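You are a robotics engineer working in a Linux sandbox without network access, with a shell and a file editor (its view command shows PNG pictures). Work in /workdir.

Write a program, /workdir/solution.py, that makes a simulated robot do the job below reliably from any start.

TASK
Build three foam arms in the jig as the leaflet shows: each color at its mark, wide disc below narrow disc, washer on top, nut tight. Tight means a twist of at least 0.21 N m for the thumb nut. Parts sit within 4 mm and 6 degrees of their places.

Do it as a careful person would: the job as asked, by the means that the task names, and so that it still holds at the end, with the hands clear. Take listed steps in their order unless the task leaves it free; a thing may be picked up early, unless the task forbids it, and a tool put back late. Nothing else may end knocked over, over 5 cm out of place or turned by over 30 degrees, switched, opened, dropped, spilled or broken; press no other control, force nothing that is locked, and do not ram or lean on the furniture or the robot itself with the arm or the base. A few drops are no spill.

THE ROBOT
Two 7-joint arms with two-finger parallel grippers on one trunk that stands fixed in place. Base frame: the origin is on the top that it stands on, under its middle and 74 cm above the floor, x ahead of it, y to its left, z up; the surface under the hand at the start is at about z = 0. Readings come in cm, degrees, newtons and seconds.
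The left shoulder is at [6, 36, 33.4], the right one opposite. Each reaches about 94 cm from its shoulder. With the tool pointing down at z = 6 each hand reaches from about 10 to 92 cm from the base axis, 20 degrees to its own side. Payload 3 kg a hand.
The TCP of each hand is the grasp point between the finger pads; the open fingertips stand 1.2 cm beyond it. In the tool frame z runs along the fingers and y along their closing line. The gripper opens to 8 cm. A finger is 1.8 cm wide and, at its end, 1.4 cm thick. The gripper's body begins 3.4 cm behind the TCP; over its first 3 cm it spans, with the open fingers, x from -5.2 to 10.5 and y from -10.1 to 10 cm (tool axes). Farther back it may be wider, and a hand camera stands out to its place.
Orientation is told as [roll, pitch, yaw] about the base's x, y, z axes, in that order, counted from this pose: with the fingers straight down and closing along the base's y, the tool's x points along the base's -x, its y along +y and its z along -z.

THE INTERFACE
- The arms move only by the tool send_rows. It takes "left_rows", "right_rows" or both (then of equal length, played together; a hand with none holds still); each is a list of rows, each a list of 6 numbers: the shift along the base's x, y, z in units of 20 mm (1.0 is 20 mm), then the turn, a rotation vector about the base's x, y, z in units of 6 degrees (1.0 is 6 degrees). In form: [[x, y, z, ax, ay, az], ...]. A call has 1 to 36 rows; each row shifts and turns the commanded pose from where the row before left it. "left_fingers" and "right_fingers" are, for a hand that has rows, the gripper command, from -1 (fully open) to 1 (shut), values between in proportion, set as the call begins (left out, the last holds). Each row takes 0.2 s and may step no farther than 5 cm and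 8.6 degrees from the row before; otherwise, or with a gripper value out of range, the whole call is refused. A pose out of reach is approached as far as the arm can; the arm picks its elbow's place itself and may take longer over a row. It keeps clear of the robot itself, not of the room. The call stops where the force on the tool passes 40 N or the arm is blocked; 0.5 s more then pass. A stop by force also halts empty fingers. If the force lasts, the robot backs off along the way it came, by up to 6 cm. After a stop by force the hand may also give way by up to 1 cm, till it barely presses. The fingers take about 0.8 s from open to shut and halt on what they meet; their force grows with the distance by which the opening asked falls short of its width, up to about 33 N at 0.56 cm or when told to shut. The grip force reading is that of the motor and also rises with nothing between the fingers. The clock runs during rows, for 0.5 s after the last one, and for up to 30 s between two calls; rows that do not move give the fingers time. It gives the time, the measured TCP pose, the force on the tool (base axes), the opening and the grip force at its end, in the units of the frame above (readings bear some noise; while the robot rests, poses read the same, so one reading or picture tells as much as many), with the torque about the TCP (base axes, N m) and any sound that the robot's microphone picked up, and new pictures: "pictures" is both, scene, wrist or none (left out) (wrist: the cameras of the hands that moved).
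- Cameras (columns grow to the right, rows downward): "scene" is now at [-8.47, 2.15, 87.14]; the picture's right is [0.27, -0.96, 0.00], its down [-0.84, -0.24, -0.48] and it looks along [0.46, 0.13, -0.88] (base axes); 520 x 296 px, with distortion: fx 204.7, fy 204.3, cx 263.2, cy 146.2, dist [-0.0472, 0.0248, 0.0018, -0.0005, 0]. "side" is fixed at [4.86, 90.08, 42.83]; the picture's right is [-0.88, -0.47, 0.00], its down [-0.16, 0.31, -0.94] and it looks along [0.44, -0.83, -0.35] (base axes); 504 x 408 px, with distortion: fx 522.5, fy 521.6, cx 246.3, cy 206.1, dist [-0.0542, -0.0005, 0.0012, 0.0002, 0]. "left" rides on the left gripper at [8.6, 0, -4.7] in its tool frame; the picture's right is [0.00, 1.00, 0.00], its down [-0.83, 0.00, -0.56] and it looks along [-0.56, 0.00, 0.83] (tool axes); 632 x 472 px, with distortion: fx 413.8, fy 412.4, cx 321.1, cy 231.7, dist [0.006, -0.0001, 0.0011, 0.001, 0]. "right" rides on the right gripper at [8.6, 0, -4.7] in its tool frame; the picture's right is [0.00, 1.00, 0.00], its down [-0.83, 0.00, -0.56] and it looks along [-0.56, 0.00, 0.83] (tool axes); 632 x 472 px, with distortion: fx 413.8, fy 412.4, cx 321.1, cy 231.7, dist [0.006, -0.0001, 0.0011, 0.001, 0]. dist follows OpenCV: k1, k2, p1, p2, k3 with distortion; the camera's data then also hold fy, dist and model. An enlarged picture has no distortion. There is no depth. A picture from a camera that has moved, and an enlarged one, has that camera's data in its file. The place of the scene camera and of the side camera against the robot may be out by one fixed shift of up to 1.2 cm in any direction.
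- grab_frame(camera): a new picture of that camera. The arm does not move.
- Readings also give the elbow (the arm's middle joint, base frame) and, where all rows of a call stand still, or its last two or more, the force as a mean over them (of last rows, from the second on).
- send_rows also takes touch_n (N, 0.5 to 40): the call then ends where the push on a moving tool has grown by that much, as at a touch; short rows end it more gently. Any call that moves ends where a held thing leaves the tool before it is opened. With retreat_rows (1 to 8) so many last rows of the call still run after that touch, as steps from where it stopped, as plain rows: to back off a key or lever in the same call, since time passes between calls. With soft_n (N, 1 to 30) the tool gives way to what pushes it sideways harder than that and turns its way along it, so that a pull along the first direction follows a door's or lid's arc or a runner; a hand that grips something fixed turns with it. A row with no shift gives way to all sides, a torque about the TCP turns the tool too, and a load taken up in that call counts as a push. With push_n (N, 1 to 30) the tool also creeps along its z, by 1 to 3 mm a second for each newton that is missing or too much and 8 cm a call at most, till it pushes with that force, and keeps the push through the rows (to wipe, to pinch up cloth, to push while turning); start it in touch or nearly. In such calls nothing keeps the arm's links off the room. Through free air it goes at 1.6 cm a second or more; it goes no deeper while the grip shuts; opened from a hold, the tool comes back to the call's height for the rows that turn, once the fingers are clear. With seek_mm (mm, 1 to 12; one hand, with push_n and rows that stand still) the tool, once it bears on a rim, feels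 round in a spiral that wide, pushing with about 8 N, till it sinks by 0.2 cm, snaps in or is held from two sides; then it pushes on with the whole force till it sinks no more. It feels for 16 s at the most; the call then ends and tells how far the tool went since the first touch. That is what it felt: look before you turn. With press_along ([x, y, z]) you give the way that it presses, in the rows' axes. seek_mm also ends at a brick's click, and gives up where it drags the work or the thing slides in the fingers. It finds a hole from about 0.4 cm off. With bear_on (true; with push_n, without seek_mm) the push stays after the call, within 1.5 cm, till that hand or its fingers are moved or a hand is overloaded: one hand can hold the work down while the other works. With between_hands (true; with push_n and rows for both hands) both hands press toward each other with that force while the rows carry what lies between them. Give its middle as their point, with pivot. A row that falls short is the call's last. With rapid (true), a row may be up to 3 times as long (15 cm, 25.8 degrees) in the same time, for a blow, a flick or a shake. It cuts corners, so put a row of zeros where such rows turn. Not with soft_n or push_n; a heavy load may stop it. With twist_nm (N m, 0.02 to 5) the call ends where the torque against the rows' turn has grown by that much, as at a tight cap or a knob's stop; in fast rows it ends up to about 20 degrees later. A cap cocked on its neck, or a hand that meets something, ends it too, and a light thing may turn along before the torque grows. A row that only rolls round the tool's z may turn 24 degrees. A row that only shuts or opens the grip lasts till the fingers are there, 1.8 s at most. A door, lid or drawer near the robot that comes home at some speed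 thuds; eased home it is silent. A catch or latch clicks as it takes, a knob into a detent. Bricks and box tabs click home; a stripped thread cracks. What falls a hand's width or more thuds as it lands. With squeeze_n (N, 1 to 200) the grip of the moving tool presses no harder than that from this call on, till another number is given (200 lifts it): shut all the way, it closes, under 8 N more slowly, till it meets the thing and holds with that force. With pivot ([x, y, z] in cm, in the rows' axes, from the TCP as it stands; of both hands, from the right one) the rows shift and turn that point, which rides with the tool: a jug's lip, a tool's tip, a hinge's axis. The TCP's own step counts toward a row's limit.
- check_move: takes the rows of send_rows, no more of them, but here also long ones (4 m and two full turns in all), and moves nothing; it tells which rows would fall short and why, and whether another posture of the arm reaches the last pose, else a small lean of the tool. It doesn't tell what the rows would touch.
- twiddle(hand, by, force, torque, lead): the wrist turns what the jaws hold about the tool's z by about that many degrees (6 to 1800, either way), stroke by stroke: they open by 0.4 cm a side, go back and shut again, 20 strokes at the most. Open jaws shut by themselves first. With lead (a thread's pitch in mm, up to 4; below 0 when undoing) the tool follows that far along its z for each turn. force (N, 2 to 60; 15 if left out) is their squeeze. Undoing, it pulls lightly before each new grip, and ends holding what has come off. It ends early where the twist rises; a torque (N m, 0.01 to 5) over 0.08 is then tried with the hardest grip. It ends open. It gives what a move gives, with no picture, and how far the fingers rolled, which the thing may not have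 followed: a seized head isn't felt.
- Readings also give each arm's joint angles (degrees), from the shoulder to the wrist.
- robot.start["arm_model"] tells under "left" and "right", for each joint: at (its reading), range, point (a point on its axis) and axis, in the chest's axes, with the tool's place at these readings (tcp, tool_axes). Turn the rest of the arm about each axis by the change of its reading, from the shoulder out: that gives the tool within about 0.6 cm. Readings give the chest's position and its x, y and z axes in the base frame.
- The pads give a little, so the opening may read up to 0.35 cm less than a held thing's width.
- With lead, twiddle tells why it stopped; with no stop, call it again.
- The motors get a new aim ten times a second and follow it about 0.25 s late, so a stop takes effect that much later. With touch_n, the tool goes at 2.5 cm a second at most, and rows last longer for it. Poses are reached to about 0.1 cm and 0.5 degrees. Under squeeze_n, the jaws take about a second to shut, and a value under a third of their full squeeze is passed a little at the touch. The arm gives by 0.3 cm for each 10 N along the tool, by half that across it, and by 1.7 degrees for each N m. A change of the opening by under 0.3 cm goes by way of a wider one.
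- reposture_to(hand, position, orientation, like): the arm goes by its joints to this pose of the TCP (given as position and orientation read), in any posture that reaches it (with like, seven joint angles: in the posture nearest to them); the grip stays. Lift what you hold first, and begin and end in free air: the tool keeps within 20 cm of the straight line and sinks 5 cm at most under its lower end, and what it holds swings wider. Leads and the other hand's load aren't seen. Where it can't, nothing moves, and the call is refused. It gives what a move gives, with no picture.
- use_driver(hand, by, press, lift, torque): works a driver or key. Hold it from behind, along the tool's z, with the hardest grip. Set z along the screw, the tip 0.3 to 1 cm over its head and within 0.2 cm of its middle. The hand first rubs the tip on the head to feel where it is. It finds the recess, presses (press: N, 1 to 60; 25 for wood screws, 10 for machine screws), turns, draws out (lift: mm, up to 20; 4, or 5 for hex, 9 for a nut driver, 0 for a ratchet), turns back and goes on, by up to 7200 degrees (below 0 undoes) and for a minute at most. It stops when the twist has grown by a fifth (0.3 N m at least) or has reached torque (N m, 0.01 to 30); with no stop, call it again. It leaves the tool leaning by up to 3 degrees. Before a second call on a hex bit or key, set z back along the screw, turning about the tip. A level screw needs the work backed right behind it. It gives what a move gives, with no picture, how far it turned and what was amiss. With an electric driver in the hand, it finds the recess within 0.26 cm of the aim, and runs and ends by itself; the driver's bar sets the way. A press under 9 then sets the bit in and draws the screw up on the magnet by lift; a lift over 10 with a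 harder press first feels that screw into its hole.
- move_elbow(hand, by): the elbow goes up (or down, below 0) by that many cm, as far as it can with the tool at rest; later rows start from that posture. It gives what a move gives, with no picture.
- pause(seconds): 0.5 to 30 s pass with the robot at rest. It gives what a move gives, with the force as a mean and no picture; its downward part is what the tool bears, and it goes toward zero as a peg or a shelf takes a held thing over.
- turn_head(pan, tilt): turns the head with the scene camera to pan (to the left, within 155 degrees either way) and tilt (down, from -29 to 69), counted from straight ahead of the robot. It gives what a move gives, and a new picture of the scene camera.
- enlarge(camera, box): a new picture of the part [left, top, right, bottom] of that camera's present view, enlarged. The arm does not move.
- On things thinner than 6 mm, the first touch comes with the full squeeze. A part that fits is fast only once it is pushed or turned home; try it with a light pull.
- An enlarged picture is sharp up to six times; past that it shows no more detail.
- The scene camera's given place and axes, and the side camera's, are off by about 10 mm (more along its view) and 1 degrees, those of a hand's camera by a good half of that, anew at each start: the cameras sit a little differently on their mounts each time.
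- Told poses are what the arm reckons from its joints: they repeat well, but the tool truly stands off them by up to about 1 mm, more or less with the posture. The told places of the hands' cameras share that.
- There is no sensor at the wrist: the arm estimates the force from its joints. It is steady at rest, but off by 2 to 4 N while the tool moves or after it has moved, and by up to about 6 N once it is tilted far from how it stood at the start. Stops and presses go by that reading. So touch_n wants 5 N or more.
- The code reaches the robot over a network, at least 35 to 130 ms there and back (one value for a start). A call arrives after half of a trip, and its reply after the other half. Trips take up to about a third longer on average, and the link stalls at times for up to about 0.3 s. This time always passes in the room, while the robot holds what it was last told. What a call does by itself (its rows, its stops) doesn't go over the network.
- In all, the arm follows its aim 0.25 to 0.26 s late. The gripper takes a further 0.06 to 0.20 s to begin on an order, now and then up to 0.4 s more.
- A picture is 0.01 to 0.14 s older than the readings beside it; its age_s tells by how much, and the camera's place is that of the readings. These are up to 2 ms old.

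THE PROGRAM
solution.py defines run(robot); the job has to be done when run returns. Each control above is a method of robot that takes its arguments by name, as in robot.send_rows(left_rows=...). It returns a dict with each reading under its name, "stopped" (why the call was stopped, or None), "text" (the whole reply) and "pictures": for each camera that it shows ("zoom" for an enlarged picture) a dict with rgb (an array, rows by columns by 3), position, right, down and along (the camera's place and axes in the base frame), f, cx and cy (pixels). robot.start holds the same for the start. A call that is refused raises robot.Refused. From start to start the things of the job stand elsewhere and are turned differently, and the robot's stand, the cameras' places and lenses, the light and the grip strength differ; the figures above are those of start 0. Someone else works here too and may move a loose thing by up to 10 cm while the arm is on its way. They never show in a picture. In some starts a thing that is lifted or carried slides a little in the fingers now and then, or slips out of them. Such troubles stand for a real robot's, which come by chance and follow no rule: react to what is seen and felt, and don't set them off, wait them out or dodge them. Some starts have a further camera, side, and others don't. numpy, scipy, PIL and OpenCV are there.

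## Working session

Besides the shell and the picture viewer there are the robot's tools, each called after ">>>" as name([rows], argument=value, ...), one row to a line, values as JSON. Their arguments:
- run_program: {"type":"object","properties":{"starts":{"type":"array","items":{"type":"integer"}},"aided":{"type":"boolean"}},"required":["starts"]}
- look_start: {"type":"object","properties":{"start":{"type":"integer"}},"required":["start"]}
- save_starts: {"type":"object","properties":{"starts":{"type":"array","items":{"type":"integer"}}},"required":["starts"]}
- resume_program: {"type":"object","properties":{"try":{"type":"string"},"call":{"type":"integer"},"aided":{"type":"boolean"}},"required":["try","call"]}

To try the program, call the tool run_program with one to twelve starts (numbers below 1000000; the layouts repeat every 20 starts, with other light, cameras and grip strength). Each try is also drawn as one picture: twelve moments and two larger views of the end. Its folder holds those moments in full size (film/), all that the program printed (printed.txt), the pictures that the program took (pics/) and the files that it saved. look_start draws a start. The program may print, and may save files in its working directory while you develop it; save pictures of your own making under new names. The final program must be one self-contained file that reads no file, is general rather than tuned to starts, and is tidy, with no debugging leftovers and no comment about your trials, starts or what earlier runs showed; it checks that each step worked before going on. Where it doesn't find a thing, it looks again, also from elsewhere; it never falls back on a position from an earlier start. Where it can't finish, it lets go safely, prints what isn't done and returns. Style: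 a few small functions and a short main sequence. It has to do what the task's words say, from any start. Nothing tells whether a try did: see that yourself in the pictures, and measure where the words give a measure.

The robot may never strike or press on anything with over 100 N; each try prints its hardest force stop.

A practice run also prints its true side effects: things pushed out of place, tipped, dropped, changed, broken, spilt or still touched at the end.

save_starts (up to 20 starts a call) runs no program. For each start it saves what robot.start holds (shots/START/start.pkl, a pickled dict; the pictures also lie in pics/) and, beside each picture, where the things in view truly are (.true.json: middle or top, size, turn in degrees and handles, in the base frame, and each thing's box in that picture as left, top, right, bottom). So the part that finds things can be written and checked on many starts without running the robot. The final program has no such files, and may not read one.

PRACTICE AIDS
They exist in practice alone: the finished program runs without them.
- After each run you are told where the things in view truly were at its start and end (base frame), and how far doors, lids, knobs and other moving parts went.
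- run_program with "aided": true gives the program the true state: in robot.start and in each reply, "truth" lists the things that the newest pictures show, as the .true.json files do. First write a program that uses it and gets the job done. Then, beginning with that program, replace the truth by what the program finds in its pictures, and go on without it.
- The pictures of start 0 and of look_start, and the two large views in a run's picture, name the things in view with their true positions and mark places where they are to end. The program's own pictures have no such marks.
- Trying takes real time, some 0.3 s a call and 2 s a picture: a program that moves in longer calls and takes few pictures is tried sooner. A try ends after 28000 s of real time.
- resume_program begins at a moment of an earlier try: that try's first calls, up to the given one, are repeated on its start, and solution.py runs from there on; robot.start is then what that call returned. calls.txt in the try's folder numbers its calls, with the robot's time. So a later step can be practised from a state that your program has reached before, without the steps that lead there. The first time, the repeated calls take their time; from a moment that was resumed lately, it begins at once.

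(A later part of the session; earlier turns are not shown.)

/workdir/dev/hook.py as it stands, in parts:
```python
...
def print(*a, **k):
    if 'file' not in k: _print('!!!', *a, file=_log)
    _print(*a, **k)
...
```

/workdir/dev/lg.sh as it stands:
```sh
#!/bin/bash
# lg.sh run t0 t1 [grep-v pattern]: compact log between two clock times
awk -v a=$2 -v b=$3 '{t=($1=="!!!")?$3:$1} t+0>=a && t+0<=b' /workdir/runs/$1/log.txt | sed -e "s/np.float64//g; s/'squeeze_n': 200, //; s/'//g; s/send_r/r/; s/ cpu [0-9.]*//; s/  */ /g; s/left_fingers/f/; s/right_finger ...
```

>>> run_program(starts=[22,24,30,39,32,36,37,21,23,25,26,29], aided=true)

```text
start 22: the program ran to its end; ended at 1010 s after 724 calls; force stops 0; side effects: none; picture: runs/019_start22/film.png
truly, at the start (base frame, cm): arm spindle middle [19.0, 25.0, 3.6], turned 89.0 degrees; wide green foam disc middle [23.0, -38.4, 1.3], turned 67.0 degrees; narrow green foam disc middle [43.4, -16.2, 2.5], turned 151.0 degrees; thick washer middle [41.9, 33.4, 1.6], turned -75.0 degrees; arm spindle middle [25.5, 25.0, 3.6], turned 89.0 degrees; wide blue foam disc middle [32.7, -21.8, 2.5], turned -172.0 degrees; narrow blue foam disc middle [42.5, -26.8, 2.5], turned -132.0 degrees; thick washer middle [38.0, 26.6, 1.6], turned 14.0 degrees; arm spindle middle [32.0, 25.0, 3.6], turned 89.0 degrees; wide pink foam disc middle [28.2, -30.9, 2.5], turned -4.0 degrees; narrow pink foam disc middle [23.0, -19.9, 2.5], turned -14.0 degrees; thick washer middle [42.1, 10.0, 1.6], turned 4.0 degrees; thumb nut middle [19.0, 7.5, 1.9], turned -90.0 degrees; thumb nut middle [16.8, 2.0, 1.9], turned 54.0 degrees; thumb nut middle [19.8, -12.3, 1.9], turned 21.0 degrees; foam arm leaflet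 middle [58.2, 2.3, 13.3], turned -91.0 degrees
truly, at the end (base frame, cm): arm spindle middle [31.0, -9.0, 10.0], turned 89.0 degrees; wide green foam disc middle [31.0, 9.0, 12.1], turned 124.0 degrees; narrow green foam disc middle [31.0, 9.0, 14.6], turned 148.0 degrees; thick washer middle [31.0, 9.0, 16.3], turned -107.0 degrees; arm spindle middle [31.0, 0.0, 10.0], turned 89.0 degrees; wide blue foam disc middle [31.1, 0.0, 12.1], turned 154.0 degrees; narrow blue foam disc middle [31.1, 0.0, 14.6], turned -74.0 degrees; thick washer middle [31.0, -9.0, 16.3], turned 12.0 degrees; arm spindle middle [31.0, 9.0, 10.0], turned 88.0 degrees; wide pink foam disc middle [31.0, -8.9, 12.1], turned -23.0 degrees; narrow pink foam disc middle [31.0, -8.9, 14.6], turned -18.0 degrees; thick washer middle [31.1, 0.0, 16.3], turned -8.0 degrees; thumb nut middle [31.0, 9.0, 17.4], turned -102.0 degrees; thumb nut middle [31.0, -9.0, 17.4], turned 145.0 degrees; thumb nut middle [31.0, 0.0, 17.4], turned 23.0 degrees
At 183 s: the spindle lay badly in the fingers.
At 466 s: the washer is no longer where it was.
At 692 s: the nut lay badly in the fingers.
At 865 s: the nut lay badly in the fingers.

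start 24: the program ran to its end; ended at 835 s after 593 calls; force stops 0; side effects: none; picture: runs/019_start24/film.png
truly, at the start (base frame, cm): arm spindle middle [19.0, 25.0, 3.6], turned 89.0 degrees; wide green foam disc middle [23.3, -38.0, 1.3], turned -113.0 degrees; narrow green foam disc middle [39.4, -11.3, 2.5], turned -45.0 degrees; thick washer middle [44.8, 31.4, 1.6], turned 155.0 degrees; arm spindle middle [25.5, 25.0, 3.6], turned 89.0 degrees; wide blue foam disc middle [31.5, -17.8, 2.5], turned -99.0 degrees; narrow blue foam disc middle [43.2, -27.2, 2.5], turned -63.0 degrees; thick washer middle [43.3, 22.7, 1.6], turned 150.0 degrees; arm spindle middle [32.0, 25.0, 3.6], turned 89.0 degrees; wide pink foam disc middle [34.9, -29.0, 2.5], turned -110.0 degrees; narrow pink foam disc middle [23.0, -19.7, 2.5], turned 146.0 degrees; thick washer middle [44.6, 15.2, 1.6], turned -69.0 degrees; thumb nut middle [19.0, 7.5, 1.9], turned -90.0 degrees; thumb nut middle [19.0, 0.0, 1.9], turned -90.0 degrees; thumb nut middle [17.9, -5.1, 1.9], turned -100.0 degrees; foam arm leaflet middle [58.0, 0.0, 13.3], turned -90.0 degrees
truly, at the end (base frame, cm): arm spindle middle [31.0, 0.0, 10.0], turned 89.0 degrees; wide green foam disc middle [30.9, 9.0, 12.1], turned -55.0 degrees; narrow green foam disc middle [30.9, 9.0, 14.6], turned -48.0 degrees; thick washer middle [31.0, 9.0, 16.3], turned 63.0 degrees; arm spindle middle [31.0, 9.0, 10.0], turned 90.0 degrees; wide blue foam disc middle [31.0, -0.1, 12.1], turned -121.0 degrees; narrow blue foam disc middle [31.0, -0.1, 14.6], turned 7.0 degrees; thick washer middle [31.0, 0.0, 16.3], turned 84.0 degrees; arm spindle middle [31.0, -9.0, 10.0], turned 88.0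 degrees; wide pink foam disc middle [31.0, -9.0, 12.1], turned -146.0 degrees; narrow pink foam disc middle [30.9, -9.0, 14.6], turned 127.0 degrees; thick washer middle [31.0, -9.0, 16.3], turned -134.0 degrees; thumb nut middle [31.0, 0.0, 17.4], turned -73.0 degrees; thumb nut middle [31.0, -9.0, 17.4], turned -58.0 degrees; thumb nut middle [31.0, 9.0, 17.4], turned 9.0 degrees
At 690 s: the nut lay badly in the fingers.

start 30: the program ran to its end; ended at 84 s after 50 calls; force stops 0; side effects: none; picture: runs/019_start30/film.png
truly, at the start (base frame, cm): arm spindle middle [19.0, 25.0, 3.6], turned 89.0 degrees; wide green foam disc middle [22.5, -29.9, 2.5], turned 100.0 degrees; narrow green foam disc middle [40.7, -16.0, 2.5], turned -175.0 degrees; thick washer middle [38.4, 35.4, 1.4], turned 143.0 degrees; arm spindle middle [25.5, 25.0, 3.6], turned 89.0 degrees; wide blue foam disc middle [34.1, -20.0, 2.5], turned 3.0 degrees; narrow blue foam disc middle [46.2, -32.5, 2.5], turned -88.0 degrees; thick washer middle [38.8, 19.5, 1.6], turned 31.0 degrees; arm spindle middle [32.0, 25.0, 3.6], turned 89.0 degrees; wide pink foam disc middle [33.4, -33.8, 2.5], turned -72.0 degrees; narrow pink foam disc middle [20.7, -15.4, 2.5], turned -176.0 degrees; thick washer middle [38.1, 10.4, 1.6], turned -23.0 degrees; thumb nut middle [19.0, 7.5, 1.9], turned -90.0 degrees; thumb nut middle [21.5, 2.4, 1.9], turned -27.0 degrees; thumb nut middle [21.5, -8.4, 1.9], turned 147.0 degrees; foam arm leaflet middle [58.0, 0.0, 13.3], turned -90.0 degrees
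truly, at the end (base frame, cm): arm spindle middle [19.0, 25.0, 3.6], turned 89.0 degrees; wide green foam disc middle [22.5, -29.9, 2.5], turned 100.0 degrees; narrow green foam disc middle [40.7, -16.0, 2.5], turned -175.0 degrees; thick washer middle [38.4, 35.4, 1.4], turned 143.0 degrees; arm spindle middle [25.5, 25.0, 3.6], turned 89.0 degrees; wide blue foam disc middle [34.1, -20.0, 2.5], turned 3.0 degrees; narrow blue foam disc middle [46.2, -32.5, 2.5], turned -88.0 degrees; thick washer middle [38.8, 19.5, 1.6], turned 31.0 degrees; arm spindle middle [32.0, 25.0, 3.6], turned 89.0 degrees; wide pink foam disc middle [33.4, -33.8, 2.5], turned -72.0 degrees; narrow pink foam disc middle [20.7, -15.4, 2.5], turned -176.0 degrees; thick washer middle [38.1, 10.4, 1.6], turned -23.0 degrees; thumb nut middle [19.0, 7.5, 1.9], turned -90.0 degrees; thumb nut middle [21.5, 2.4, 1.9], turned -27.0 degrees; thumb nut middle [21.5, -8.4, 1.9], turned 147.0 degrees
At 33 s: the jig was not made out clearly.
At 55 s: the jig was not made out clearly.
At 76 s: the jig was not made out clearly.
Not done: green spindle, blue spindle, pink spindle, green wide disc, blue wide disc, pink wide disc, green narrow disc, blue narrow disc, pink narrow disc, green washer, blue washer, pink washer, green nut, blue nut, pink nut

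start 39: the program ran to its end; ended at 1012 s after 899 calls; force stops 11, the hardest at 110 N; side effects: arms washer0 is still touched; arms nut0 is still touched; picture: runs/019_start39/film.png
truly, at the start (base frame, cm): arm spindle middle [24.0, 30.0, 3.6], turned 89.0 degrees; wide green foam disc middle [29.7, -30.7, 2.3], turned 36.0 degrees; narrow green foam disc middle [47.5, -17.0, 2.5], turned 5.0 degrees; thick washer middle [47.1, 38.3, 1.6], turned 99.0 degrees; arm spindle middle [30.5, 30.0, 3.6], turned 89.0 degrees; wide blue foam disc middle [33.5, -16.2, 2.5], turned 1.0 degrees; narrow blue foam disc middle [47.5, -32.7, 1.3], turned 38.0 degrees; thick washer middle [52.4, 29.7, 1.4], turned -90.0 degrees; arm spindle middle [37.0, 30.0, 3.6], turned 89.0 degrees; wide pink foam disc middle [38.9, -24.4, 2.5], turned 0.0 degrees; narrow pink foam disc middle [25.5, -9.6, 2.5], turned -107.0 degrees; thick washer middle [43.1, 14.9, 1.6], turned -27.0 degrees; thumb nut middle [25.8, 10.1, 1.9], turned -112.0 degrees; thumb nut middle [27.0, 4.4, 1.9], turned -148.0 degrees; thumb nut middle [21.7, -3.4, 1.9], turned -83.0 degrees; foam arm leaflet middle [63.0, 5.0, 13.3], turned -90.0 degrees
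truly, at the end (base frame, cm): arm spindle middle [36.0, -4.0, 10.0], turned 90.0 degrees; wide green foam disc middle [43.5, -17.9, 11.4], turned -57.0 degrees; narrow green foam disc middle [43.6, -17.9, 13.8], turned -41.0 degrees; thick washer middle [43.7, -17.8, 15.5], turned -20.0 degrees; arm spindle middle [36.0, 5.0, 10.0], turned 90.0 degrees; wide blue foam disc middle [36.0, 5.0, 12.2], turned 31.0 degrees; narrow blue foam disc middle [36.0, 5.1, 14.7], turned -38.0 degrees; thick washer middle [36.0, -4.0, 16.3], turned 123.0 degrees; arm spindle middle [43.3, -18.0, 9.2], turned 29.0 degrees; wide pink foam disc middle [36.1, -4.0, 12.2], turned 44.0 degrees; narrow pink foam disc middle [36.1, -4.0, 14.7], turned -93.0 degrees; thick washer middle [36.0, 5.0, 16.3], turned -26.0 degrees; thumb nut middle [43.9, -17.9, 17.3], turned 75.0 degrees; thumb nut middle [27.0, 4.4, 1.9], turned -148.0 degrees; thumb nut middle [21.7, -3.4, 1.9], turned -83.0 degrees; arm jig middle [35.0, 5.0, 2.8], turned -90.0 degrees
ndle.
At 780 s: the washer did not go onto the spindle.
At 825 s: the washer did not go onto the spindle.
At 930 s: the nut did not go onto the spindle.
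At 974 s: the nut did not go onto the spindle.
At 979 s: the hand fell short of its aim (stopped in row 3 (right hand): the force on the tool passed its limit at 40 N (the readings are from after the stop); the commanded pose is now the measured one).
At 983 s: the hand fell short of its aim (stopped in row 3 (right hand): the force on the tool passed its limit at 40 N (the readings are from after the stop); the commanded pose is now the measured one).
At 986 s: the hand fell short of its aim (stopped in row 3 (right hand): the force on the tool passed its limit at 40 N (the readings are from after the stop); the commanded pose is now the measured one).
At 990 s: the hand fell short of its aim (stopped in row 3 (right hand): the force on the tool passed its limit at 40 N (the readings are from after the stop); the commanded pose is now the measured one).
At 993 s: the hand fell short of its aim (stopped in row 3 (right hand): the force on the tool passed its limit at 40 N (the readings are from after the stop); the commanded pose is now the measured one).
At 996 s: the hand fell short of its aim (stopped in row 3 (right hand): the force on the tool passed its limit at 40 N (the readings are from after the stop); the commanded pose is now the measured one).
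At 999 s: the hand fell short of its aim (stopped in row 3 (right hand): the force on the tool passed its limit at 85 N (the readings are from after the stop); the commanded pose is now the measured one).
At 1002 s: the hand fell short of its aim (stopped in row 3 (right hand): the force on the tool passed its limit at 110 N (the readings are from after the stop); the commanded pose is now the measured one).
Not done: green nut, blue nut, pink nut
At 1005 s: the hand fell short of its aim (stopped in row 3 (right hand): the force on the tool passed its limit at 40 N (the readings are from after the stop); the commanded pose is now the measured one).
At 1008 s: the hand fell short of its aim (stopped in row 3 (right hand): the force on the tool passed its limit at 40 N (the readings are from after the stop); the commanded pose is now the measured one).
At 1012 s: the hand fell short of its aim (stopped in row 3 (right hand): the force on the tool passed its limit at 40 N (the readings are from after the stop); the commanded pose is now the measured one).

start 32: the program ran to its end; ended at 662 s after 605 calls; force stops 0; side effects: none; picture: runs/019_start32/film.png
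truly, at the start (base frame, cm): arm spindle middle [24.0, 20.0, 3.6], turned 89.0 degrees; wide green foam disc middle [21.7, -36.7, 2.5], turned -62.0 degrees; narrow green foam disc middle [48.6, -22.2, 2.5], turned -164.0 degrees; thick washer middle [48.3, 29.5, 1.6], turned 100.0 degrees; arm spindle middle [30.5, 20.0, 3.6], turned 89.0 degrees; wide blue foam disc middle [37.3, -22.6, 2.5], turned 85.0 degrees; narrow blue foam disc middle [43.0, -33.9, 2.5], turned -172.0 degrees; thick washer middle [44.8, 19.8, 1.6], turned -136.0 degrees; arm spindle middle [37.0, 20.0, 3.6], turned 89.0 degrees; wide pink foam disc middle [33.1, -39.5, 2.5], turned 15.0 degrees; narrow pink foam disc middle [30.3, -27.5, 2.5], turned -42.0 degrees; thick washer middle [44.3, 7.0, 1.6], turned 14.0 degrees; thumb nut middle [25.1, 4.5, 1.9], turned -93.0 degrees; thumb nut middle [27.0, -5.8, 1.9], turned -38.0 degrees; thumb nut middle [24.0, -19.1, 1.9], turned -36.0 degrees; foam arm leaflet middle [63.0, -5.0, 13.3], turned -90.0 degrees
truly, at the end (base frame, cm): arm spindle middle [36.0, -14.0, 10.0], turned 90.0 degrees; wide green foam disc middle [46.3, -4.1, 2.5], turned -105.0 degrees; narrow green foam disc middle [48.6, -22.2, 2.5], turned -164.0 degrees; thick washer middle [48.3, 29.5, 1.6], turned 100.0 degrees; arm spindle middle [36.0, -5.0, 10.0], turned 90.0 degrees; wide blue foam disc middle [37.3, -22.6, 2.5], turned 85.0 degrees; narrow blue foam disc middle [43.0, -33.9, 2.5], turned -172.0 degrees; thick washer middle [44.8, 19.8, 1.6], turned -136.0 degrees; arm spindle middle [36.0, 4.0, 10.0], turned 90.0 degrees; wide pink foam disc middle [33.1, -39.5, 2.5], turned 15.0 degrees; narrow pink foam disc middle [30.3, -27.5, 2.5], turned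 -42.0 degrees; thick washer middle [44.3, 7.0, 1.6], turned 14.0 degrees; thumb nut middle [25.1, 4.5, 1.9], turned -93.0 degrees; thumb nut middle [27.0, -5.8, 1.9], turned -38.0 degrees; thumb nut middle [24.0, -19.1, 1.9], turned -36.0 degrees
At 245 s: the wide green disc did not go onto the spindle.
At 290 s: the wide green disc did not go onto the spindle.
At 336 s: the wide green disc did not go onto the spindle.
At 381 s: the wide green disc did not go onto the spindle.
At 426 s: the wide green disc did not go onto the spindle.
At 471 s: the wide green disc did not go onto the spindle.
At 517 s: the wide green disc did not go onto the spindle.
At 562 s: the wide green disc did not go onto the spindle.
At 607 s: the wide green disc did not go onto the spindle.
At 652 s: the wide green disc did not go onto the spindle.
Not done: green wide disc, blue wide disc, pink wide disc, green narrow disc, blue narrow disc, pink narrow disc, green washer, blue washer, pink washer, green nut, blue nut, pink nut

start 36: the program ran to its end; ended at 909 s after 635 calls; force stops 0; side effects: none; picture: runs/019_start36/film.png
truly, at the start (base frame, cm): arm spindle middle [24.0, 30.0, 3.6], turned 89.0 degrees; wide green foam disc middle [24.1, -32.6, 1.9], turned -127.0 degrees; narrow green foam disc middle [47.7, -18.0, 2.5], turned 162.0 degrees; thick washer middle [42.1, 37.4, 1.6], turned -31.0 degrees; arm spindle middle [30.5, 30.0, 3.6], turned 89.0 degrees; wide blue foam disc middle [37.7, -13.4, 2.5], turned 98.0 degrees; narrow blue foam disc middle [49.3, -27.0, 2.5], turned 175.0 degrees; thick washer middle [45.5, 28.4, 1.6], turned -90.0 degrees; arm spindle middle [37.0, 30.0, 3.6], turned 89.0 degrees; wide pink foam disc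 middle [35.8, -32.3, 1.8], turned 3.0 degrees; narrow pink foam disc middle [31.2, -13.5, 2.5], turned -112.0 degrees; thick washer middle [48.8, 15.6, 1.6], turned 106.0 degrees; thumb nut middle [26.4, 11.8, 1.9], turned -22.0 degrees; thumb nut middle [21.3, 4.6, 1.9], turned 19.0 degrees; thumb nut middle [22.1, -11.1, 1.9], turned -56.0 degrees; foam arm leaflet middle [63.6, 2.3, 13.3], turned -90.0 degrees
truly, at the end (base frame, cm): arm spindle middle [36.0, -4.0, 10.0], turned 89.0 degrees; wide green foam disc middle [36.0, 13.9, 12.1], turned -126.0 degrees; narrow green foam disc middle [36.0, 14.0, 14.6], turned -140.0 degrees; thick washer middle [36.0, 5.0, 16.3], turned -78.0 degrees; arm spindle middle [36.0, 5.0, 10.0], turned 89.0 degrees; wide blue foam disc middle [36.0, 5.0, 12.1], turned 113.0 degrees; narrow blue foam disc middle [36.0, 5.0, 14.6], turned -172.0 degrees; thick washer middle [36.0, 14.0, 16.3], turned -139.0 degrees; arm spindle middle [36.0, 14.0, 10.0], turned 90.0 degrees; wide pink foam disc middle [36.1, -4.0, 12.1], turned 4.0 degrees; narrow pink foam disc middle [36.1, -4.0, 14.6], turned -100.0 degrees; thick washer middle [36.0, -4.0, 16.3], turned 134.0 degrees; thumb nut middle [36.0, 5.0, 17.4], turned -171.0 degrees; thumb nut middle [36.0, -4.0, 17.4], turned -168.0 degrees; thumb nut middle [36.0, 14.0, 17.4], turned 6.0 degrees
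At 241 s: the wide blue disc is no longer where it was.
At 758 s: the nut slipped out of the fingers.

start 37: the program ran to its end; ended at 888 s after 568 calls; force stops 0; side effects: none; picture: runs/019_start37/film.png
truly, at the start (base frame, cm): arm spindle middle [24.0, 40.0, 3.6], turned 89.0 degrees; wide green foam disc middle [22.5, -21.3, 2.1], turned -165.0 degrees; narrow green foam disc middle [44.1, 1.1, 2.5], turned -157.0 degrees; thick washer middle [43.3, 44.0, 1.6], turned 20.0 degrees; arm spindle middle [30.5, 40.0, 3.6], turned 89.0 degrees; wide blue foam disc middle [35.0, -4.5, 2.5], turned -90.0 degrees; narrow blue foam disc middle [51.3, -13.3, 2.5], turned 19.0 degrees; thick washer middle [47.1, 36.7, 1.6], turned 26.0 degrees; arm spindle middle [37.0, 40.0, 3.6], turned 89.0 degrees; wide pink foam disc middle [33.6, -19.9, 2.5], turned -19.0 degrees; narrow pink foam disc middle [23.4, -7.3, 2.5], turned 110.0 degrees; thick washer middle [45.5, 31.8, 1.6], turned -90.0 degrees; thumb nut middle [22.1, 25.9, 1.9], turned 40.0 degrees; thumb nut middle [24.0, 15.0, 1.9], turned -90.0 degrees; thumb nut middle [24.0, 7.5, 1.9], turned -90.0 degrees; foam arm leaflet middle [63.0, 15.0, 13.3], turned -90.0 degrees
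truly, at the end (base frame, cm): arm spindle middle [36.0, 6.0, 10.0], turned 88.0 degrees; wide green foam disc middle [36.0, 24.0, 12.1], turned 134.0 degrees; narrow green foam disc middle [36.0, 24.0, 14.6], turned -102.0 degrees; thick washer middle [36.0, 15.0, 16.3], turned -55.0 degrees; arm spindle middle [36.0, 15.0, 10.0], turned 89.0 degrees; wide blue foam disc middle [36.0, 15.0, 12.1], turned -63.0 degrees; narrow blue foam disc middle [36.0, 15.0, 14.6], turned 77.0 degrees; thick washer middle [36.0, 5.9, 16.3], turned -83.0 degrees; arm spindle middle [36.0, 24.0, 10.0], turned 88.0 degrees; wide pink foam disc middle [36.0, 5.9, 12.1], turned -10.0 degrees; narrow pink foam disc middle [36.0, 5.9, 14.6], turned 103.0 degrees; thick washer middle [36.0, 24.0, 16.3], turned -49.0 degrees; thumb nut middle [36.0, 6.0, 17.4], turned 118.0 degrees; thumb nut middle [36.0, 24.0, 17.4], turned 75.0 degrees; thumb nut middle [36.0, 15.0, 17.4], turned 111.0 degrees
At 96 s: reposture_to was refused: it found no way there; nothing moved.
At 97 s: reposture_to was refused: it found no way there; nothing moved.
At 277 s: the narrow green disc is no longer where it was.

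start 21: the program ran to its end; ended at 860 s after 612 calls; force stops 0; side effects: none; picture: runs/019_start21/film.png
truly, at the start (base frame, cm): arm spindle middle [24.0, 30.0, 3.6], turned 89.0 degrees; wide green foam disc middle [23.1, -26.0, 2.5], turned -35.0 degrees; narrow green foam disc middle [45.0, -14.5, 2.5], turned -90.0 degrees; thick washer middle [49.2, 34.1, 1.6], turned -16.0 degrees; arm spindle middle [30.5, 30.0, 3.6], turned 89.0 degrees; wide blue foam disc middle [36.2, -13.4, 2.5], turned 73.0 degrees; narrow blue foam disc middle [40.5, -32.9, 1.3], turned -31.0 degrees; thick washer middle [45.5, 28.4, 1.6], turned -90.0 degrees; arm spindle middle [37.0, 30.0, 3.6], turned 89.0 degrees; wide pink foam disc middle [35.0, -24.0, 2.5], turned -90.0 degrees; narrow pink foam disc middle [25.9, -17.8, 2.5], turned 8.0 degrees; thick washer middle [46.9, 13.8, 1.6], turned 155.0 degrees; thumb nut middle [21.9, 10.7, 1.9], turned -166.0 degrees; thumb nut middle [24.0, 5.0, 1.9], turned -90.0 degrees; thumb nut middle [23.7, -9.1, 1.9], turned -106.0 degrees; foam arm leaflet middle [63.2, 5.7, 13.3], turned -89.0 degrees
truly, at the end (base frame, cm): arm spindle middle [36.0, -4.0, 10.0], turned 89.0 degrees; wide green foam disc middle [35.9, 14.0, 12.1], turned -68.0 degrees; narrow green foam disc middle [35.9, 14.0, 14.6], turned -78.0 degrees; thick washer middle [36.0, 5.0, 16.3], turned -82.0 degrees; arm spindle middle [36.0, 5.0, 10.0], turned 90.0 degrees; wide blue foam disc middle [36.0, 5.0, 12.1], turned 69.0 degrees; narrow blue foam disc middle [36.0, 5.1, 14.6], turned -4.0 degrees; thick washer middle [35.9, 14.0, 16.3], turned -138.0 degrees; arm spindle middle [36.0, 14.0, 10.0], turned 89.0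 degrees; wide pink foam disc middle [36.0, -4.0, 12.1], turned -94.0 degrees; narrow pink foam disc middle [36.0, -4.0, 14.6], turned 32.0 degrees; thick washer middle [36.1, -4.1, 16.3], turned 116.0 degrees; thumb nut middle [36.0, -4.0, 17.4], turned 4.0 degrees; thumb nut middle [36.0, 5.0, 17.4], turned -40.0 degrees; thumb nut middle [36.0, 14.0, 17.4], turned 140.0 degrees

start 23: the program ran to its end; ended at 860 s after 578 calls; force stops 0; side effects: none; picture: runs/019_start23/film.png
truly, at the start (base frame, cm): arm spindle middle [24.0, 25.0, 3.6], turned 89.0 degrees; wide green foam disc middle [23.9, -32.0, 2.5], turned -112.0 degrees; narrow green foam disc middle [47.5, -22.2, 2.5], turned -136.0 degrees; thick washer middle [48.7, 24.7, 1.6], turned -127.0 degrees; arm spindle middle [30.5, 25.0, 3.6], turned 89.0 degrees; wide blue foam disc middle [31.9, -17.5, 2.5], turned -90.0 degrees; narrow blue foam disc middle [46.3, -37.0, 1.8], turned 152.0 degrees; thick washer middle [42.2, 23.0, 1.6], turned 123.0 degrees; arm spindle middle [37.0, 25.0, 3.6], turned 89.0 degrees; wide pink foam disc middle [34.8, -36.9, 1.9], turned -88.0 degrees; narrow pink foam disc middle [23.1, -19.8, 2.5], turned -76.0 degrees; thick washer middle [49.5, 14.9, 1.6], turned 17.0 degrees; thumb nut middle [23.5, 10.6, 1.9], turned 71.0 degrees; thumb nut middle [26.4, 5.3, 1.9], turned 97.0 degrees; thumb nut middle [27.3, -7.1, 1.9], turned 134.0 degrees; foam arm leaflet middle [63.7, -2.0, 13.3], turned -90.0 degrees
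truly, at the end (base frame, cm): arm spindle middle [36.0, -9.0, 10.0], turned 87.0 degrees; wide green foam disc middle [36.0, 9.1, 12.1], turned -114.0 degrees; narrow green foam disc middle [36.0, 9.0, 14.6], turned -63.0 degrees; thick washer middle [36.0, 9.0, 16.3], turned 172.0 degrees; arm spindle middle [36.0, 0.0, 10.0], turned 88.0 degrees; wide blue foam disc middle [36.0, 0.0, 12.1], turned -64.0 degrees; narrow blue foam disc middle [36.0, 0.0, 14.6], turned -139.0 degrees; thick washer middle [36.1, 0.0, 16.3], turned 59.0 degrees; arm spindle middle [36.0, 9.0, 10.0], turned 89.0 degrees; wide pink foam disc middle [36.0, -8.9, 12.1], turned -46.0 degrees; narrow pink foam disc middle [36.0, -9.0, 14.6], turned -95.0 degrees; thick washer middle [36.0, -9.0, 16.3], turned -47.0 degrees; thumb nut middle [36.0, 0.0, 17.4], turned -103.0 degrees; thumb nut middle [36.0, 9.0, 17.4], turned 129.0 degrees; thumb nut middle [36.0, -9.0, 17.4], turned -24.0 degrees

start 25: the program ran to its end; ended at 1171 s after 914 calls; force stops 0; side effects: none; picture: runs/019_start25/film.png
truly, at the start (base frame, cm): arm spindle middle [24.0, 30.0, 3.6], turned 89.0 degrees; wide green foam disc middle [30.1, -23.9, 2.5], turned 177.0 degrees; narrow green foam disc middle [49.4, -17.6, 2.5], turned -97.0 degrees; thick washer middle [51.5, 35.9, 1.6], turned -66.0 degrees; arm spindle middle [30.5, 30.0, 3.6], turned 89.0 degrees; wide blue foam disc middle [37.0, -14.3, 2.5], turned -176.0 degrees; narrow blue foam disc middle [49.3, -31.9, 1.9], turned -82.0 degrees; thick washer middle [43.4, 32.2, 1.6], turned 2.0 degrees; arm spindle middle [37.0, 30.0, 3.6], turned 89.0 degrees; wide pink foam disc middle [35.8, -32.7, 1.3], turned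 -35.0 degrees; narrow pink foam disc middle [29.6, -16.2, 2.5], turned -169.0 degrees; thick washer middle [48.4, 23.5, 1.6], turned -29.0 degrees; thumb nut middle [26.8, 12.1, 1.9], turned 120.0 degrees; thumb nut middle [22.1, 5.5, 1.9], turned -90.0 degrees; thumb nut middle [26.5, 1.1, 1.9], turned 108.0 degrees; foam arm leaflet middle [63.4, 4.9, 13.3], turned -89.0 degrees
truly, at the end (base frame, cm): arm spindle middle [36.0, -4.0, 10.0], turned 88.0 degrees; wide green foam disc middle [35.9, 14.0, 12.1], turned -157.0 degrees; narrow green foam disc middle [36.0, 14.0, 14.6], turned -26.0 degrees; thick washer middle [36.0, 14.1, 16.3], turned -68.0 degrees; arm spindle middle [36.0, 14.0, 10.0], turned 89.0 degrees; wide blue foam disc middle [36.0, 5.1, 12.1], turned 167.0 degrees; narrow blue foam disc middle [36.0, 5.0, 14.6], turned 37.0 degrees; thick washer middle [36.0, 5.0, 16.3], turned -59.0 degrees; arm spindle middle [36.0, 5.0, 10.0], turned 90.0 degrees; wide pink foam disc middle [36.0, -4.0, 12.1], turned -54.0 degrees; narrow pink foam disc middle [36.0, -4.0, 14.6], turned -174.0 degrees; thick washer middle [36.0, -4.1, 16.3], turned -21.0 degrees; thumb nut middle [36.0, -4.0, 17.4], turned -56.0 degrees; thumb nut middle [36.0, 5.0, 17.4], turned 47.0 degrees; thumb nut middle [36.0, 14.0, 17.4], turned 154.0 degrees
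At 371 s: the narrow green disc did not go onto the spindle.
At 502 s: the narrow pink disc did not go onto the spindle.
At 580 s: the washer did not go onto the spindle.
At 623 s: the washer did not go onto the spindle.
At 667 s: the washer did not go onto the spindle.
At 1063 s: the nut did not go onto the spindle.

start 26: the program ran to its end; ended at 883 s after 640 calls; force stops 0; side effects: none; picture: runs/019_start26/film.png
truly, at the start (base frame, cm): arm spindle middle [24.0, 30.0, 3.6], turned 89.0 degrees; wide green foam disc middle [24.2, -24.7, 2.5], turned -123.0 degrees; narrow green foam disc middle [44.0, -15.0, 2.5], turned -173.0 degrees; thick washer middle [45.2, 37.8, 1.6], turned 170.0 degrees; arm spindle middle [30.5, 30.0, 3.6], turned 89.0 degrees; wide blue foam disc middle [36.0, -15.6, 2.5], turned 77.0 degrees; narrow blue foam disc middle [48.8, -28.6, 2.5], turned -49.0 degrees; thick washer middle [49.2, 21.9, 1.6], turned 2.0 degrees; arm spindle middle [37.0, 30.0, 3.6], turned 89.0 degrees; wide pink foam disc middle [33.0, -30.8, 2.2], turned -4.0 degrees; narrow pink foam disc middle [21.5, -9.3, 2.5], turned 47.0 degrees; thick washer middle [49.2, 16.9, 1.6], turned 178.0 degrees; thumb nut middle [21.5, 9.9, 1.9], turned -122.0 degrees; thumb nut middle [26.7, 7.1, 1.9], turned -36.0 degrees; thumb nut middle [26.8, -0.8, 1.9], turned 34.0 degrees; foam arm leaflet middle [63.4, 9.5, 13.3], turned -89.0 degrees
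truly, at the end (base frame, cm): arm spindle middle [36.0, -4.0, 10.0], turned 88.0 degrees; wide green foam disc middle [36.1, 14.0, 12.1], turned -25.0 degrees; narrow green foam disc middle [36.1, 14.0, 14.6], turned -132.0 degrees; thick washer middle [36.0, 14.1, 16.3], turned 168.0 degrees; arm spindle middle [36.0, 5.0, 10.0], turned 90.0 degrees; wide blue foam disc middle [35.9, 5.0, 12.1], turned 60.0 degrees; narrow blue foam disc middle [36.0, 5.0, 14.6], turned 8.0 degrees; thick washer middle [36.0, 5.0, 16.3], turned -58.0 degrees; arm spindle middle [36.0, 14.0, 10.0], turned 88.0 degrees; wide pink foam disc middle [36.0, -3.9, 12.1], turned -40.0 degrees; narrow pink foam disc middle [36.0, -4.0, 14.6], turned 11.0 degrees; thick washer middle [36.0, -4.0, 16.3], turned -140.0 degrees; thumb nut middle [36.0, -4.0, 17.4], turned -61.0 degrees; thumb nut middle [36.0, 5.0, 17.4], turned 161.0 degrees; thumb nut middle [36.0, 14.0, 17.4], turned 60.0 degrees
At 208 s: the wide green disc slipped out of the fingers.

start 29: the program ran to its end; ended at 1021 s after 795 calls; force stops 0; side effects: none; picture: runs/019_start29/film.png
truly, at the start (base frame, cm): arm spindle middle [24.0, 30.0, 3.6], turned 89.0 degrees; wide green foam disc middle [27.3, -28.6, 2.5], turned 51.0 degrees; narrow green foam disc middle [44.9, -17.1, 2.5], turned -134.0 degrees; thick washer middle [51.8, 38.5, 1.6], turned 81.0 degrees; arm spindle middle [30.5, 30.0, 3.6], turned 89.0 degrees; wide blue foam disc middle [32.9, -15.9, 2.5], turned 14.0 degrees; narrow blue foam disc middle [50.9, -25.4, 2.5], turned -116.0 degrees; thick washer middle [49.8, 29.4, 1.6], turned -63.0 degrees; arm spindle middle [37.0, 30.0, 3.6], turned 89.0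 degrees; wide pink foam disc middle [38.3, -28.1, 2.5], turned -176.0 degrees; narrow pink foam disc middle [23.4, -9.8, 2.5], turned -119.0 degrees; thick washer middle [45.5, 21.8, 1.6], turned -90.0 degrees; thumb nut middle [23.7, 15.9, 1.9], turned -27.0 degrees; thumb nut middle [24.4, 8.1, 1.9], turned -16.0 degrees; thumb nut middle [23.5, 1.2, 1.9], turned 25.0 degrees; foam arm leaflet middle [63.9, 5.8, 13.3], turned -90.0 degrees
truly, at the end (base frame, cm): arm spindle middle [36.0, -4.0, 10.0], turned 89.0 degrees; wide green foam disc middle [36.0, 14.0, 12.1], turned 19.0 degrees; narrow green foam disc middle [36.0, 14.0, 14.6], turned -39.0 degrees; thick washer middle [36.0, 5.0, 16.3], turned 55.0 degrees; arm spindle middle [36.0, 5.0, 10.0], turned 90.0 degrees; wide blue foam disc middle [36.0, 5.0, 12.1], turned 43.0 degrees; narrow blue foam disc middle [36.0, 5.0, 14.6], turned 163.0 degrees; thick washer middle [35.9, 13.9, 16.3], turned -127.0 degrees; arm spindle middle [36.0, 14.0, 10.0], turned 89.0 degrees; wide pink foam disc middle [36.1, -4.0, 12.1], turned 150.0 degrees; narrow pink foam disc middle [36.0, -4.0, 14.6], turned -103.0 degrees; thick washer middle [36.0, -3.9, 16.3], turned -109.0 degrees; thumb nut middle [36.0, -4.0, 17.4], turned 125.0 degrees; thumb nut middle [36.0, 5.0, 17.4], turned 164.0 degrees; thumb nut middle [36.0, 14.0, 17.4], turned 110.0 degrees
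At 376 s: the washer slipped out of the fingers.
At 631 s: the nut did not go onto the spindle.
At 811 s: the nut did not go onto the spindle.
At 852 s: the nut did not go onto the spindle.
At 894 s: the nut did not go onto the spindle.
```

```bash
cd /workdir; grep -E "calibrate" runs/019_start32/log.txt | cut -c1-150; W=170 bash dev/lg.sh 019_start32 195 232 "identify" | head -48
```

```text
  21.6 calibrate left [35.7  -4.67 -0.01] -0.03 mount [ 0.12 -0.04 -1.46 -0.79 -0.34  0.01] cast [-0.03  0.02] {'green': 9.0, 'blue': 0.0, 'pink': -9.
  37.8 calibrate right [36.02 -4.97  0.04] -0.02 mount [ 0.28  0.39  0.37 -0.49  0.46  0.27] cast [-0.01 -0.  ] {'green': 9.0, 'blue': 0.0, 'pink': -9
  37.8 calibrate_outlook v11 [-0.08  0.1  -0.04  0.14 -0.26  0.06] cpu 0.4
 195.6 #166 r r 2 [21.95, -36.62, 5.12] F [1.7, -1.2, 2.7] Mz -0.33 w 5.59
 196.6 #167 r r 2 [26.58, -35.41, 9.02] F [2.6, -3.8, 1.8] Mz -0.58 w 5.59
 198.1 #168 r r 4 [26.43, -35.44, 24.05] F [2.6, -0.8, 2.6] Mz -0.23 w 5.59
 198.1 held v89 wide green disc [ 26.08 -35.54 23.41] tilt 0.2 sh 0.96 ERR [-0.02 -0.04 0.01] tt 0 intool [-0.26 -0.01 0.69] [ 0.76 0. -0.64]
 201.3 #170 repost r 0 [36.44, 3.94, 23.97] F [-0.2, -1.2, 2.1] Mz -0.44 w 5.59
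 201.3 held v90 wide green disc [36.09 3.93 23.37] tilt 0.2 sh 0.95 ERR [-0.01 0.03 0.07] tt 1 intool [-0.23 -0. 0.66] [ 0.76 0. -0.65]
 201.3 sight_stack v91 spindle [36.02 4.03 10.04] tilt 0.0 sh 0.00 ERR [0.02 0.03 0.04] tt 0 off [0. 0. 0.]
 202.4 #173 r r 1 [36.37, 4.14, 20.23] F [2.6, -1.9, 3.5] Mz -0.41 w 5.59
 204.0 #174 r r 1 [36.32, 4.05, 20.21] F [1.1, -2.2, 2.8] Mz -0.49 w 5.59
 205.8 #175 r r 5 {push_n: 5} [36.3, 4.04, 19.85] F [1.4, -3.0, 2.7] Mz -0.28 w 5.59
 206.6 #176 r r 1 [36.21, 4.1, 20.23] F [1.7, -2.7, 2.4] Mz -0.39 w 5.59
 207.4 #177 r r 1 [36.2, 3.97, 20.21] F [1.3, -1.8, 2.1] Mz -0.42 w 5.59
 209.1 #178 r r 5 {push_n: 5} [36.18, 3.98, 19.99] F [2.7, -1.8, 2.5] Mz -0.6 w 5.59
 209.9 #179 r r 1 [36.55, 4.03, 20.2] F [1.4, -3.3, 2.1] Mz -0.49 w 5.59
 210.7 #180 r r 1 [36.55, 4.03, 20.19] F [1.1, -2.3, 2.6] Mz -0.43 w 5.59
 212.4 #181 r r 5 {push_n: 5} [36.55, 4.03, 19.98] F [0.5, -0.6, 3.7] Mz -0.21 w 5.59
 213.2 #182 r r 1 [36.28, 3.87, 20.14] F [2.2, -1.5, 2.4] Mz -0.39 w 5.59
 214.0 #183 r r 1 [36.28, 3.89, 20.22] F [2.2, -1.2, 2.7] Mz -0.34 w 5.59
 215.7 #184 r r 5 {push_n: 5} [36.28, 3.92, 19.89] F [1.7, -0.8, 2.6] Mz -0.37 w 5.59
 216.5 #185 r r 1 [36.45, 4.19, 20.22] F [1.5, -0.9, 2.0] Mz -0.37 w 5.59
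 217.3 #186 r r 1 [36.46, 4.19, 20.22] F [2.1, -0.7, 2.4] Mz -0.33 w 5.59
 218.9 #187 r r 5 {push_n: 5} [36.47, 4.16, 19.99] F [1.9, -1.0, 2.6] Mz -0.44 w 5.59
 219.8 #188 r r 1 [36.5, 3.9, 20.2] F [2.1, -0.1, 2.0] Mz -0.1 w 5.59
 220.6 #189 r r 1 [36.48, 3.91, 20.19] F [1.9, -0.1, 1.7] Mz -0.2 w 5.59
 222.2 #190 r r 5 {push_n: 5} [36.48, 3.89, 19.85] F [1.4, -1.4, 2.3] Mz -0.36 w 5.59
 223.1 #191 r r 1 [36.25, 4.16, 20.23] F [1.6, -0.5, 0.9] Mz -0.34 w 5.59
 223.9 #192 r r 1 [36.27, 4.24, 20.19] F [1.1, -1.0, 2.4] Mz -0.35 w 5.59
 225.5 #193 r r 5 {push_n: 5} [36.26, 4.22, 19.97] F [0.2, 0.4, 3.0] Mz -0.1 w 5.59
 226.3 #194 r r 1 [36.03, 4.04, 20.21] F [2.1, -0.3, 1.4] Mz -0.3 w 5.59
 227.2 #195 r r 1 [36.04, 4.05, 20.21] F [2.2, -0.5, 1.5] Mz -0.27 w 5.59
 228.8 #196 r r 5 {push_n: 5} [36.06, 4.07, 19.98] F [2.8, 0.0, 4.2] Mz -0.21 w 5.59
 229.6 #197 r r 1 [36.67, 4.04, 20.14] F [2.0, -3.0, 1.5] Mz -0.59 w 5.59
 230.5 #198 r r 1 [36.68, 4.04, 20.24] F [2.1, -2.5, 1.5] Mz -0.41 w 5.59
```

```bash
cd /workdir && cat > dev/pk.py <<'E'
import re,sys,glob
for run in sorted(glob.glob('runs/%s_start*'%sys.argv[1])):
    out=[];cur=None;z=None
    for l in open(run+'/log.txt'):
        if '=====' in l:
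            w=l.split(); cur=[w[2][0]+w[3][:2],[]]; out.append(cur)
        m=re.search(r'#\d+ send_r (\w) (\d+) (\{.*?\}) \[(.*?)\] q.*F \[(.*?)\]',l)
        if m and cur:
            p=[float(a) for a in m[4].split(',')]
            if "'push_n': 5" in m[3]: cur[1].append('%d'%round((z-p[2])*100)); cur[0]=cur[0][:3]+m[1]
            z=p[2]
    print(run[9:],' '.join('%s:%s'%(a,','.join(b[:5])+('..%d'%len(b) if len(b)>5 else '')) for a,b in out if b)[:420])
E
python3 dev/pk.py 019; grep -n "=====\|!!!" runs/019_start39/log.txt | cut -c1-90 | tail -32 | head -22
```

```text
start21 gwil:68 bwil:59,51,27,80 pwil:55,107 gnal:72 bnal:65,63,46,24,64..6 pnal:104 gwal:50,68,53,16,65..6 bwal:39,32,54,56,41..7 pwal:95 gnul:24,94 bnul:83 pnur:84
start22 gwir:94 bwil:102 pwil:109 gnal:88 bnal:102 pnal:102 gwal:93 bwal:97 pwal:102 gnul:82 bnul:79 pnul:83
start23 gwil:83 bwil:66,68,65 pwil:57,68,103 gnal:51,70,103 bnar:92 pnal:45,56,33,59,65..6 gwal:96 bwal:34,67,86 pwal:107 gnul:41,81 bnur:87 pnur:85
start24 gwir:86 bwir:45,108 pwir:87 gnar:124 bnar:112 pnal:98 gwal:44,37,93 bwal:107 pwal:87 gnur:79 bnul:73 pnul:64,40,100
start25 gwil:64,65,57,37,65 bwil:50,42,49,63,31..7 pwil:45,47,53,77 gnal:44,57,65,36,56..13 gnal:31,52,50,58,50..7 bnar:41,71,23,103 pnal:50,42,60,52,57..13 pnal:44,52,50,72 gwal:40,28,65,36,38..13 gwal:45,41,60,27,44..13 gwal:46,56,56,32,65..13 gwal:53,42,69,76 bwal:45,60,59,60,69 pwal:42,69 gnul:45,33,71,34,71 bnul:69 pnur:12,34,34,33,70..13 pnur:91
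start26 gwil:69,84 bwil:64 pwil:71 gnar:66 bnar:57,93 pnar:49,40,90 gwal:62,30,93 bwal:72 pwal:89 gnul:68 bnur:46,76 pnur:66,56,79
start29 gwil:88 bwil:88 pwil:105 gnal:85 bnal:113 pnal:115 gwal:87 bwal:108 pwal:101 gnul:79 bnur:59,65,53,28,46..13 bnur:37,15,55,75 pnur:40,46,36,32,60..13 pnur:38,60,58,22,54..13 pnur:52,21,57,64,39..13 pnur:53,26,65,15,80
start30 
start32 gwir:36,22,21,33,23..13 gwir:25,5,5,22,20..13 gwir:23,24,22,36,22..13 gwir:14,23,33,14,50..13 gwir:11,12,10,34,21..13 gwir:33,21,25,24,23..13 gwir:21,20,10,20,8..13 gwir:33,18,27,20,35..13 gwir:32,51,22,25,22..13 gwir:25,36,21,21,14..13
start36 gwil:89 bwir:50,69,68,28,78 pwir:89 gnar:70 bnar:86 pnal:111 gwal:95 bwal:91 pwal:127 gnul:70,89 bnur:49,27,30,20,79 pnul:97
start37 gwil:73 bwil:83 pwil:81 gnar:105 bnar:94 pnar:98 gwar:113 bwal:94 pwal:94 gnur:76 bnur:78 pnur:71
start39 gwil:24,78 bwil:56,48,46,56,54..13 bwil:36,58,64,69,38..6 pwil:50,38,45,46,39..13 pwil:75 gnal:57,75 bnal:38,66,41,70 pnal:70 gwal:60,35,66,63,48..13 gwal:40,36,60,35,58..13 gwal:22,45,52,47,34..12 bwal:48,72,108 pwal:51,30,65,28,61..13 pwal:49,35,38,32,36..13 pwal:56,22,61,34,32..13 pwal:69,34,54,58,48..9 gnur:42,26,48,37,30..13 gnur:67,67,58,38,61..13
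578: 641.8 ===== blue washer call 569
605: 674.7 ===== pink washer call 595
659:!!! At 735 s: the washer did not go onto the spindle.
661: 736.2 ===== pink washer call 649
704:!!! At 780 s: the washer did not go onto the spindle.
706: 780.7 ===== pink washer call 692
749:!!! At 825 s: the washer did not go onto the spindle.
751: 825.5 ===== pink washer call 735
786: 859.4 ===== green nut call 769
842:!!! At 930 s: the nut did not go onto the spindle.
844: 930.8 ===== green nut call 825
887:!!! At 974 s: the nut did not go onto the spindle.
889: 975.4 ===== green nut call 868
892:!!! At 979 s: the hand fell short of its aim (stopped in row 3 (right hand): the force
894: 980.2 ===== green nut call 871
897:!!! At 983 s: the hand fell short of its aim (stopped in row 3 (right hand): the force
899: 984.2 ===== green nut call 874
902:!!! At 986 s: the hand fell short of its aim (stopped in row 3 (right hand): the force
904: 987.3 ===== green nut call 877
907:!!! At 990 s: the hand fell short of its aim (stopped in row 3 (right hand): the force
909: 990.5 ===== green nut call 880
912:!!! At 993 s: the hand fell short of its aim (stopped in row 3 (right hand): the force
```

```bash
cd /workdir && W=150 bash dev/lg.sh 019_start39 882 892 "identify" | head -12; echo ...; W=150 bash dev/lg.sh 019_start39 927 946 "identify" | head -26; echo ...; W=200 bash dev/lg.sh 019_start39 972 984 "identify" | cut -c1-160
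```

```text
 887.0 #783 repost r 0 [35.94, 14.03, 23.99] F [0.2, 1.3, 1.0] Mz -0.12 w 2.7
 887.0 held v174 nut [36.01 14.06 23.39] tilt 0.3 sh 0.74 ERR [ 0.01 -0.04 0.09] tt 1 intool [0.05 0.04 0.6 ] [ 0.02 -0. -1. ]
 887.0 sight_stack v175 washer [36.08 14.03 16.34] tilt 0.0 sh 0.72 ERR [-0.02 0.03 0.04] tt 0 off [ 0.12 -0.03 0. ]
 888.3 #786 r r 1 [36.02, 14.01, 19.65] F [0.3, 0.2, 1.8] Mz -0.14 w 2.7
 889.1 #787 r r 1 [36.03, 13.99, 19.65] F [1.1, 0.4, 0.9] Mz -0.09 w 2.7
 890.8 #788 r r 5 {push_n: 5} [36.04, 14.01, 19.23] F [1.1, 0.3, 1.2] Mz -0.1 w 2.7
 891.6 #789 r r 1 [36.03, 14.11, 19.66] F [0.8, 1.4, 1.5] Mz -0.31 w 2.7
...
 927.5 #822 r r 1 [36.4, 13.98, 19.48] F [-1.4, 0.4, 1.0] Mz -0.12 w 2.7
 928.3 #823 r r 1 [36.34, 13.96, 19.7] F [0.6, 0.9, 1.9] Mz -0.16 w 2.7
 930.0 #824 r r 5 {push_n: 5} [36.36, 13.96, 19.4] F [0.2, 1.0, 3.4] Mz -0.03 w 2.7
!!! At 930 s: the nut did not go onto the spindle.
 930.8 #825 r r 1 [36.3, 13.91, 23.81] F [1.4, 1.4, 1.9] Mz -0.11 w 2.7
 930.8 ===== green nut call 825
 931.7 #826 repost r 0 [35.95, 13.98, 24.02] F [0.4, 1.2, 0.3] Mz -0.19 w 2.7
 931.7 held v176 nut [36.1 14.25 23.57] tilt 0.3 sh 0.89 ERR [0.1 0.25 0.17] tt 1 intool [ 0.3 -0.01 0.46] [ 0.02 -0.01 -1. ]
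 931.7 sight_stack v177 washer [36.06 14.04 16.34] tilt 0.0 sh 0.72 ERR [-0.04 0.04 0.04] tt 0 off [ 0.1 -0.02 0. ]
 933.0 #829 r r 1 [35.92, 13.81, 19.54] F [1.4, 1.3, 1.6] Mz -0.17 w 2.7
 933.8 #830 r r 1 [35.9, 13.81, 19.5] F [1.2, 1.4, 0.8] Mz -0.12 w 2.7
 935.4 #831 r r 5 {push_n: 5} [35.86, 13.79, 18.83] F [1.3, 0.5, 1.3] Mz 0.04 w 2.7
 936.2 #832 r r 1 [36.0, 13.91, 19.53] F [0.7, 0.4, -0.4] Mz -0.24 w 2.7
 937.0 #833 r r 1 [36.02, 13.87, 19.49] F [1.1, 0.6, 0.2] Mz -0.18 w 2.7
 938.6 #834 r r 5 {push_n: 5} [36.03, 13.87, 18.82] F [0.7, 0.1, 1.1] Mz -0.08 w 2.7
 939.4 #835 r r 1 [35.8, 13.63, 19.51] F [1.5, 1.1, -0.6] Mz -0.2 w 2.7
 940.2 #836 r r 1 [35.8, 13.6, 19.51] F [0.5, 1.7, -0.3] Mz -0.21 w 2.7
 941.9 #837 r r 5 {push_n: 5} [35.85, 13.61, 18.93] F [0.2, 0.7, 2.6] Mz -0.1 w 2.7
 942.7 #838 r r 1 [35.82, 13.85, 19.41] F [1.7, -1.1, -0.1] Mz -0.22 w 2.7
 943.5 #839 r r 1 [35.89, 13.98, 19.59] F [1.3, -1.0, 0.5] Mz -0.3 w 2.7
 945.1 #840 r r 5 {push_n: 5} [35.81, 14.02, 19.21] F [2.6, -1.0, 1.9] Mz -0.07 w 2.7
 945.9 #841 r r 1 [35.99, 13.63, 19.38] F [1.1, 1.5, -0.8] Mz -0.17 w 2.7
...
 972.0 #865 r r 1 [36.09, 13.85, 19.45] F [-1.5, 0.3, 0.6] Mz -0.12 w 2.67
 972.8 #866 r r 1 [36.29, 13.7, 19.52] F [-2.1, 2.4, -0.8] Mz -0.19 w 2.67
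 974.4 #867 r r 5 {push_n: 5} [36.32, 13.74, 19.09] F [-3.1, 3.4, 1.1] Mz -0.07 w 2.67
!!! At 974 s: the nut did not go onto the spindle.
 975.4 #868 r r 2 [36.31, 13.66, 24.0] F [0.5, -0.3, 0.3] Mz -0.2 w 2.67
 975.4 ===== green nut call 868
 978.1 #869 repost r 0 [43.64, -17.9, 24.0] F [0.0, 1.4, -0.3] Mz -0.09 w 2.67
 979.2 #870 r r 4 [43.74, -17.87, 17.93] F [0.8, -0.4, 2.0] Mz -0.17 w 2.67 stops so far: 1, the hardest at 40 N stopped in row 3 (right hand): the force on the
!!! At 979 s: the hand fell short of its aim (stopped in row 3 (right hand): the force on the tool passed its limit at 40 N (the readings are from after the sto
 980.2 #871 r r 2 [43.74, -17.9, 24.04] F [-0.4, 1.1, -0.2] Mz -0.3 w 2.67 stops so far: 1, the hardest at 40 N
 980.2 ===== green nut call 871
 982.0 #872 repost r 0 [43.66, -17.91, 24.0] F [1.2, 0.5, -0.6] Mz -0.29 w 2.67 stops so far: 1, the hardest at 40 N
 983.1 #873 r r 4 [43.86, -17.91, 17.56] F [1.2, 0.2, 3.2] Mz -0.05 w 2.65 stops so far: 2, the hardest at 40 N stopped in row 3 (right hand): the force on the 
!!! At 983 s: the hand fell short of its aim (stopped in row 3 (right hand): the force on the tool passed its limit at 40 N (the readings are from after the sto
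```

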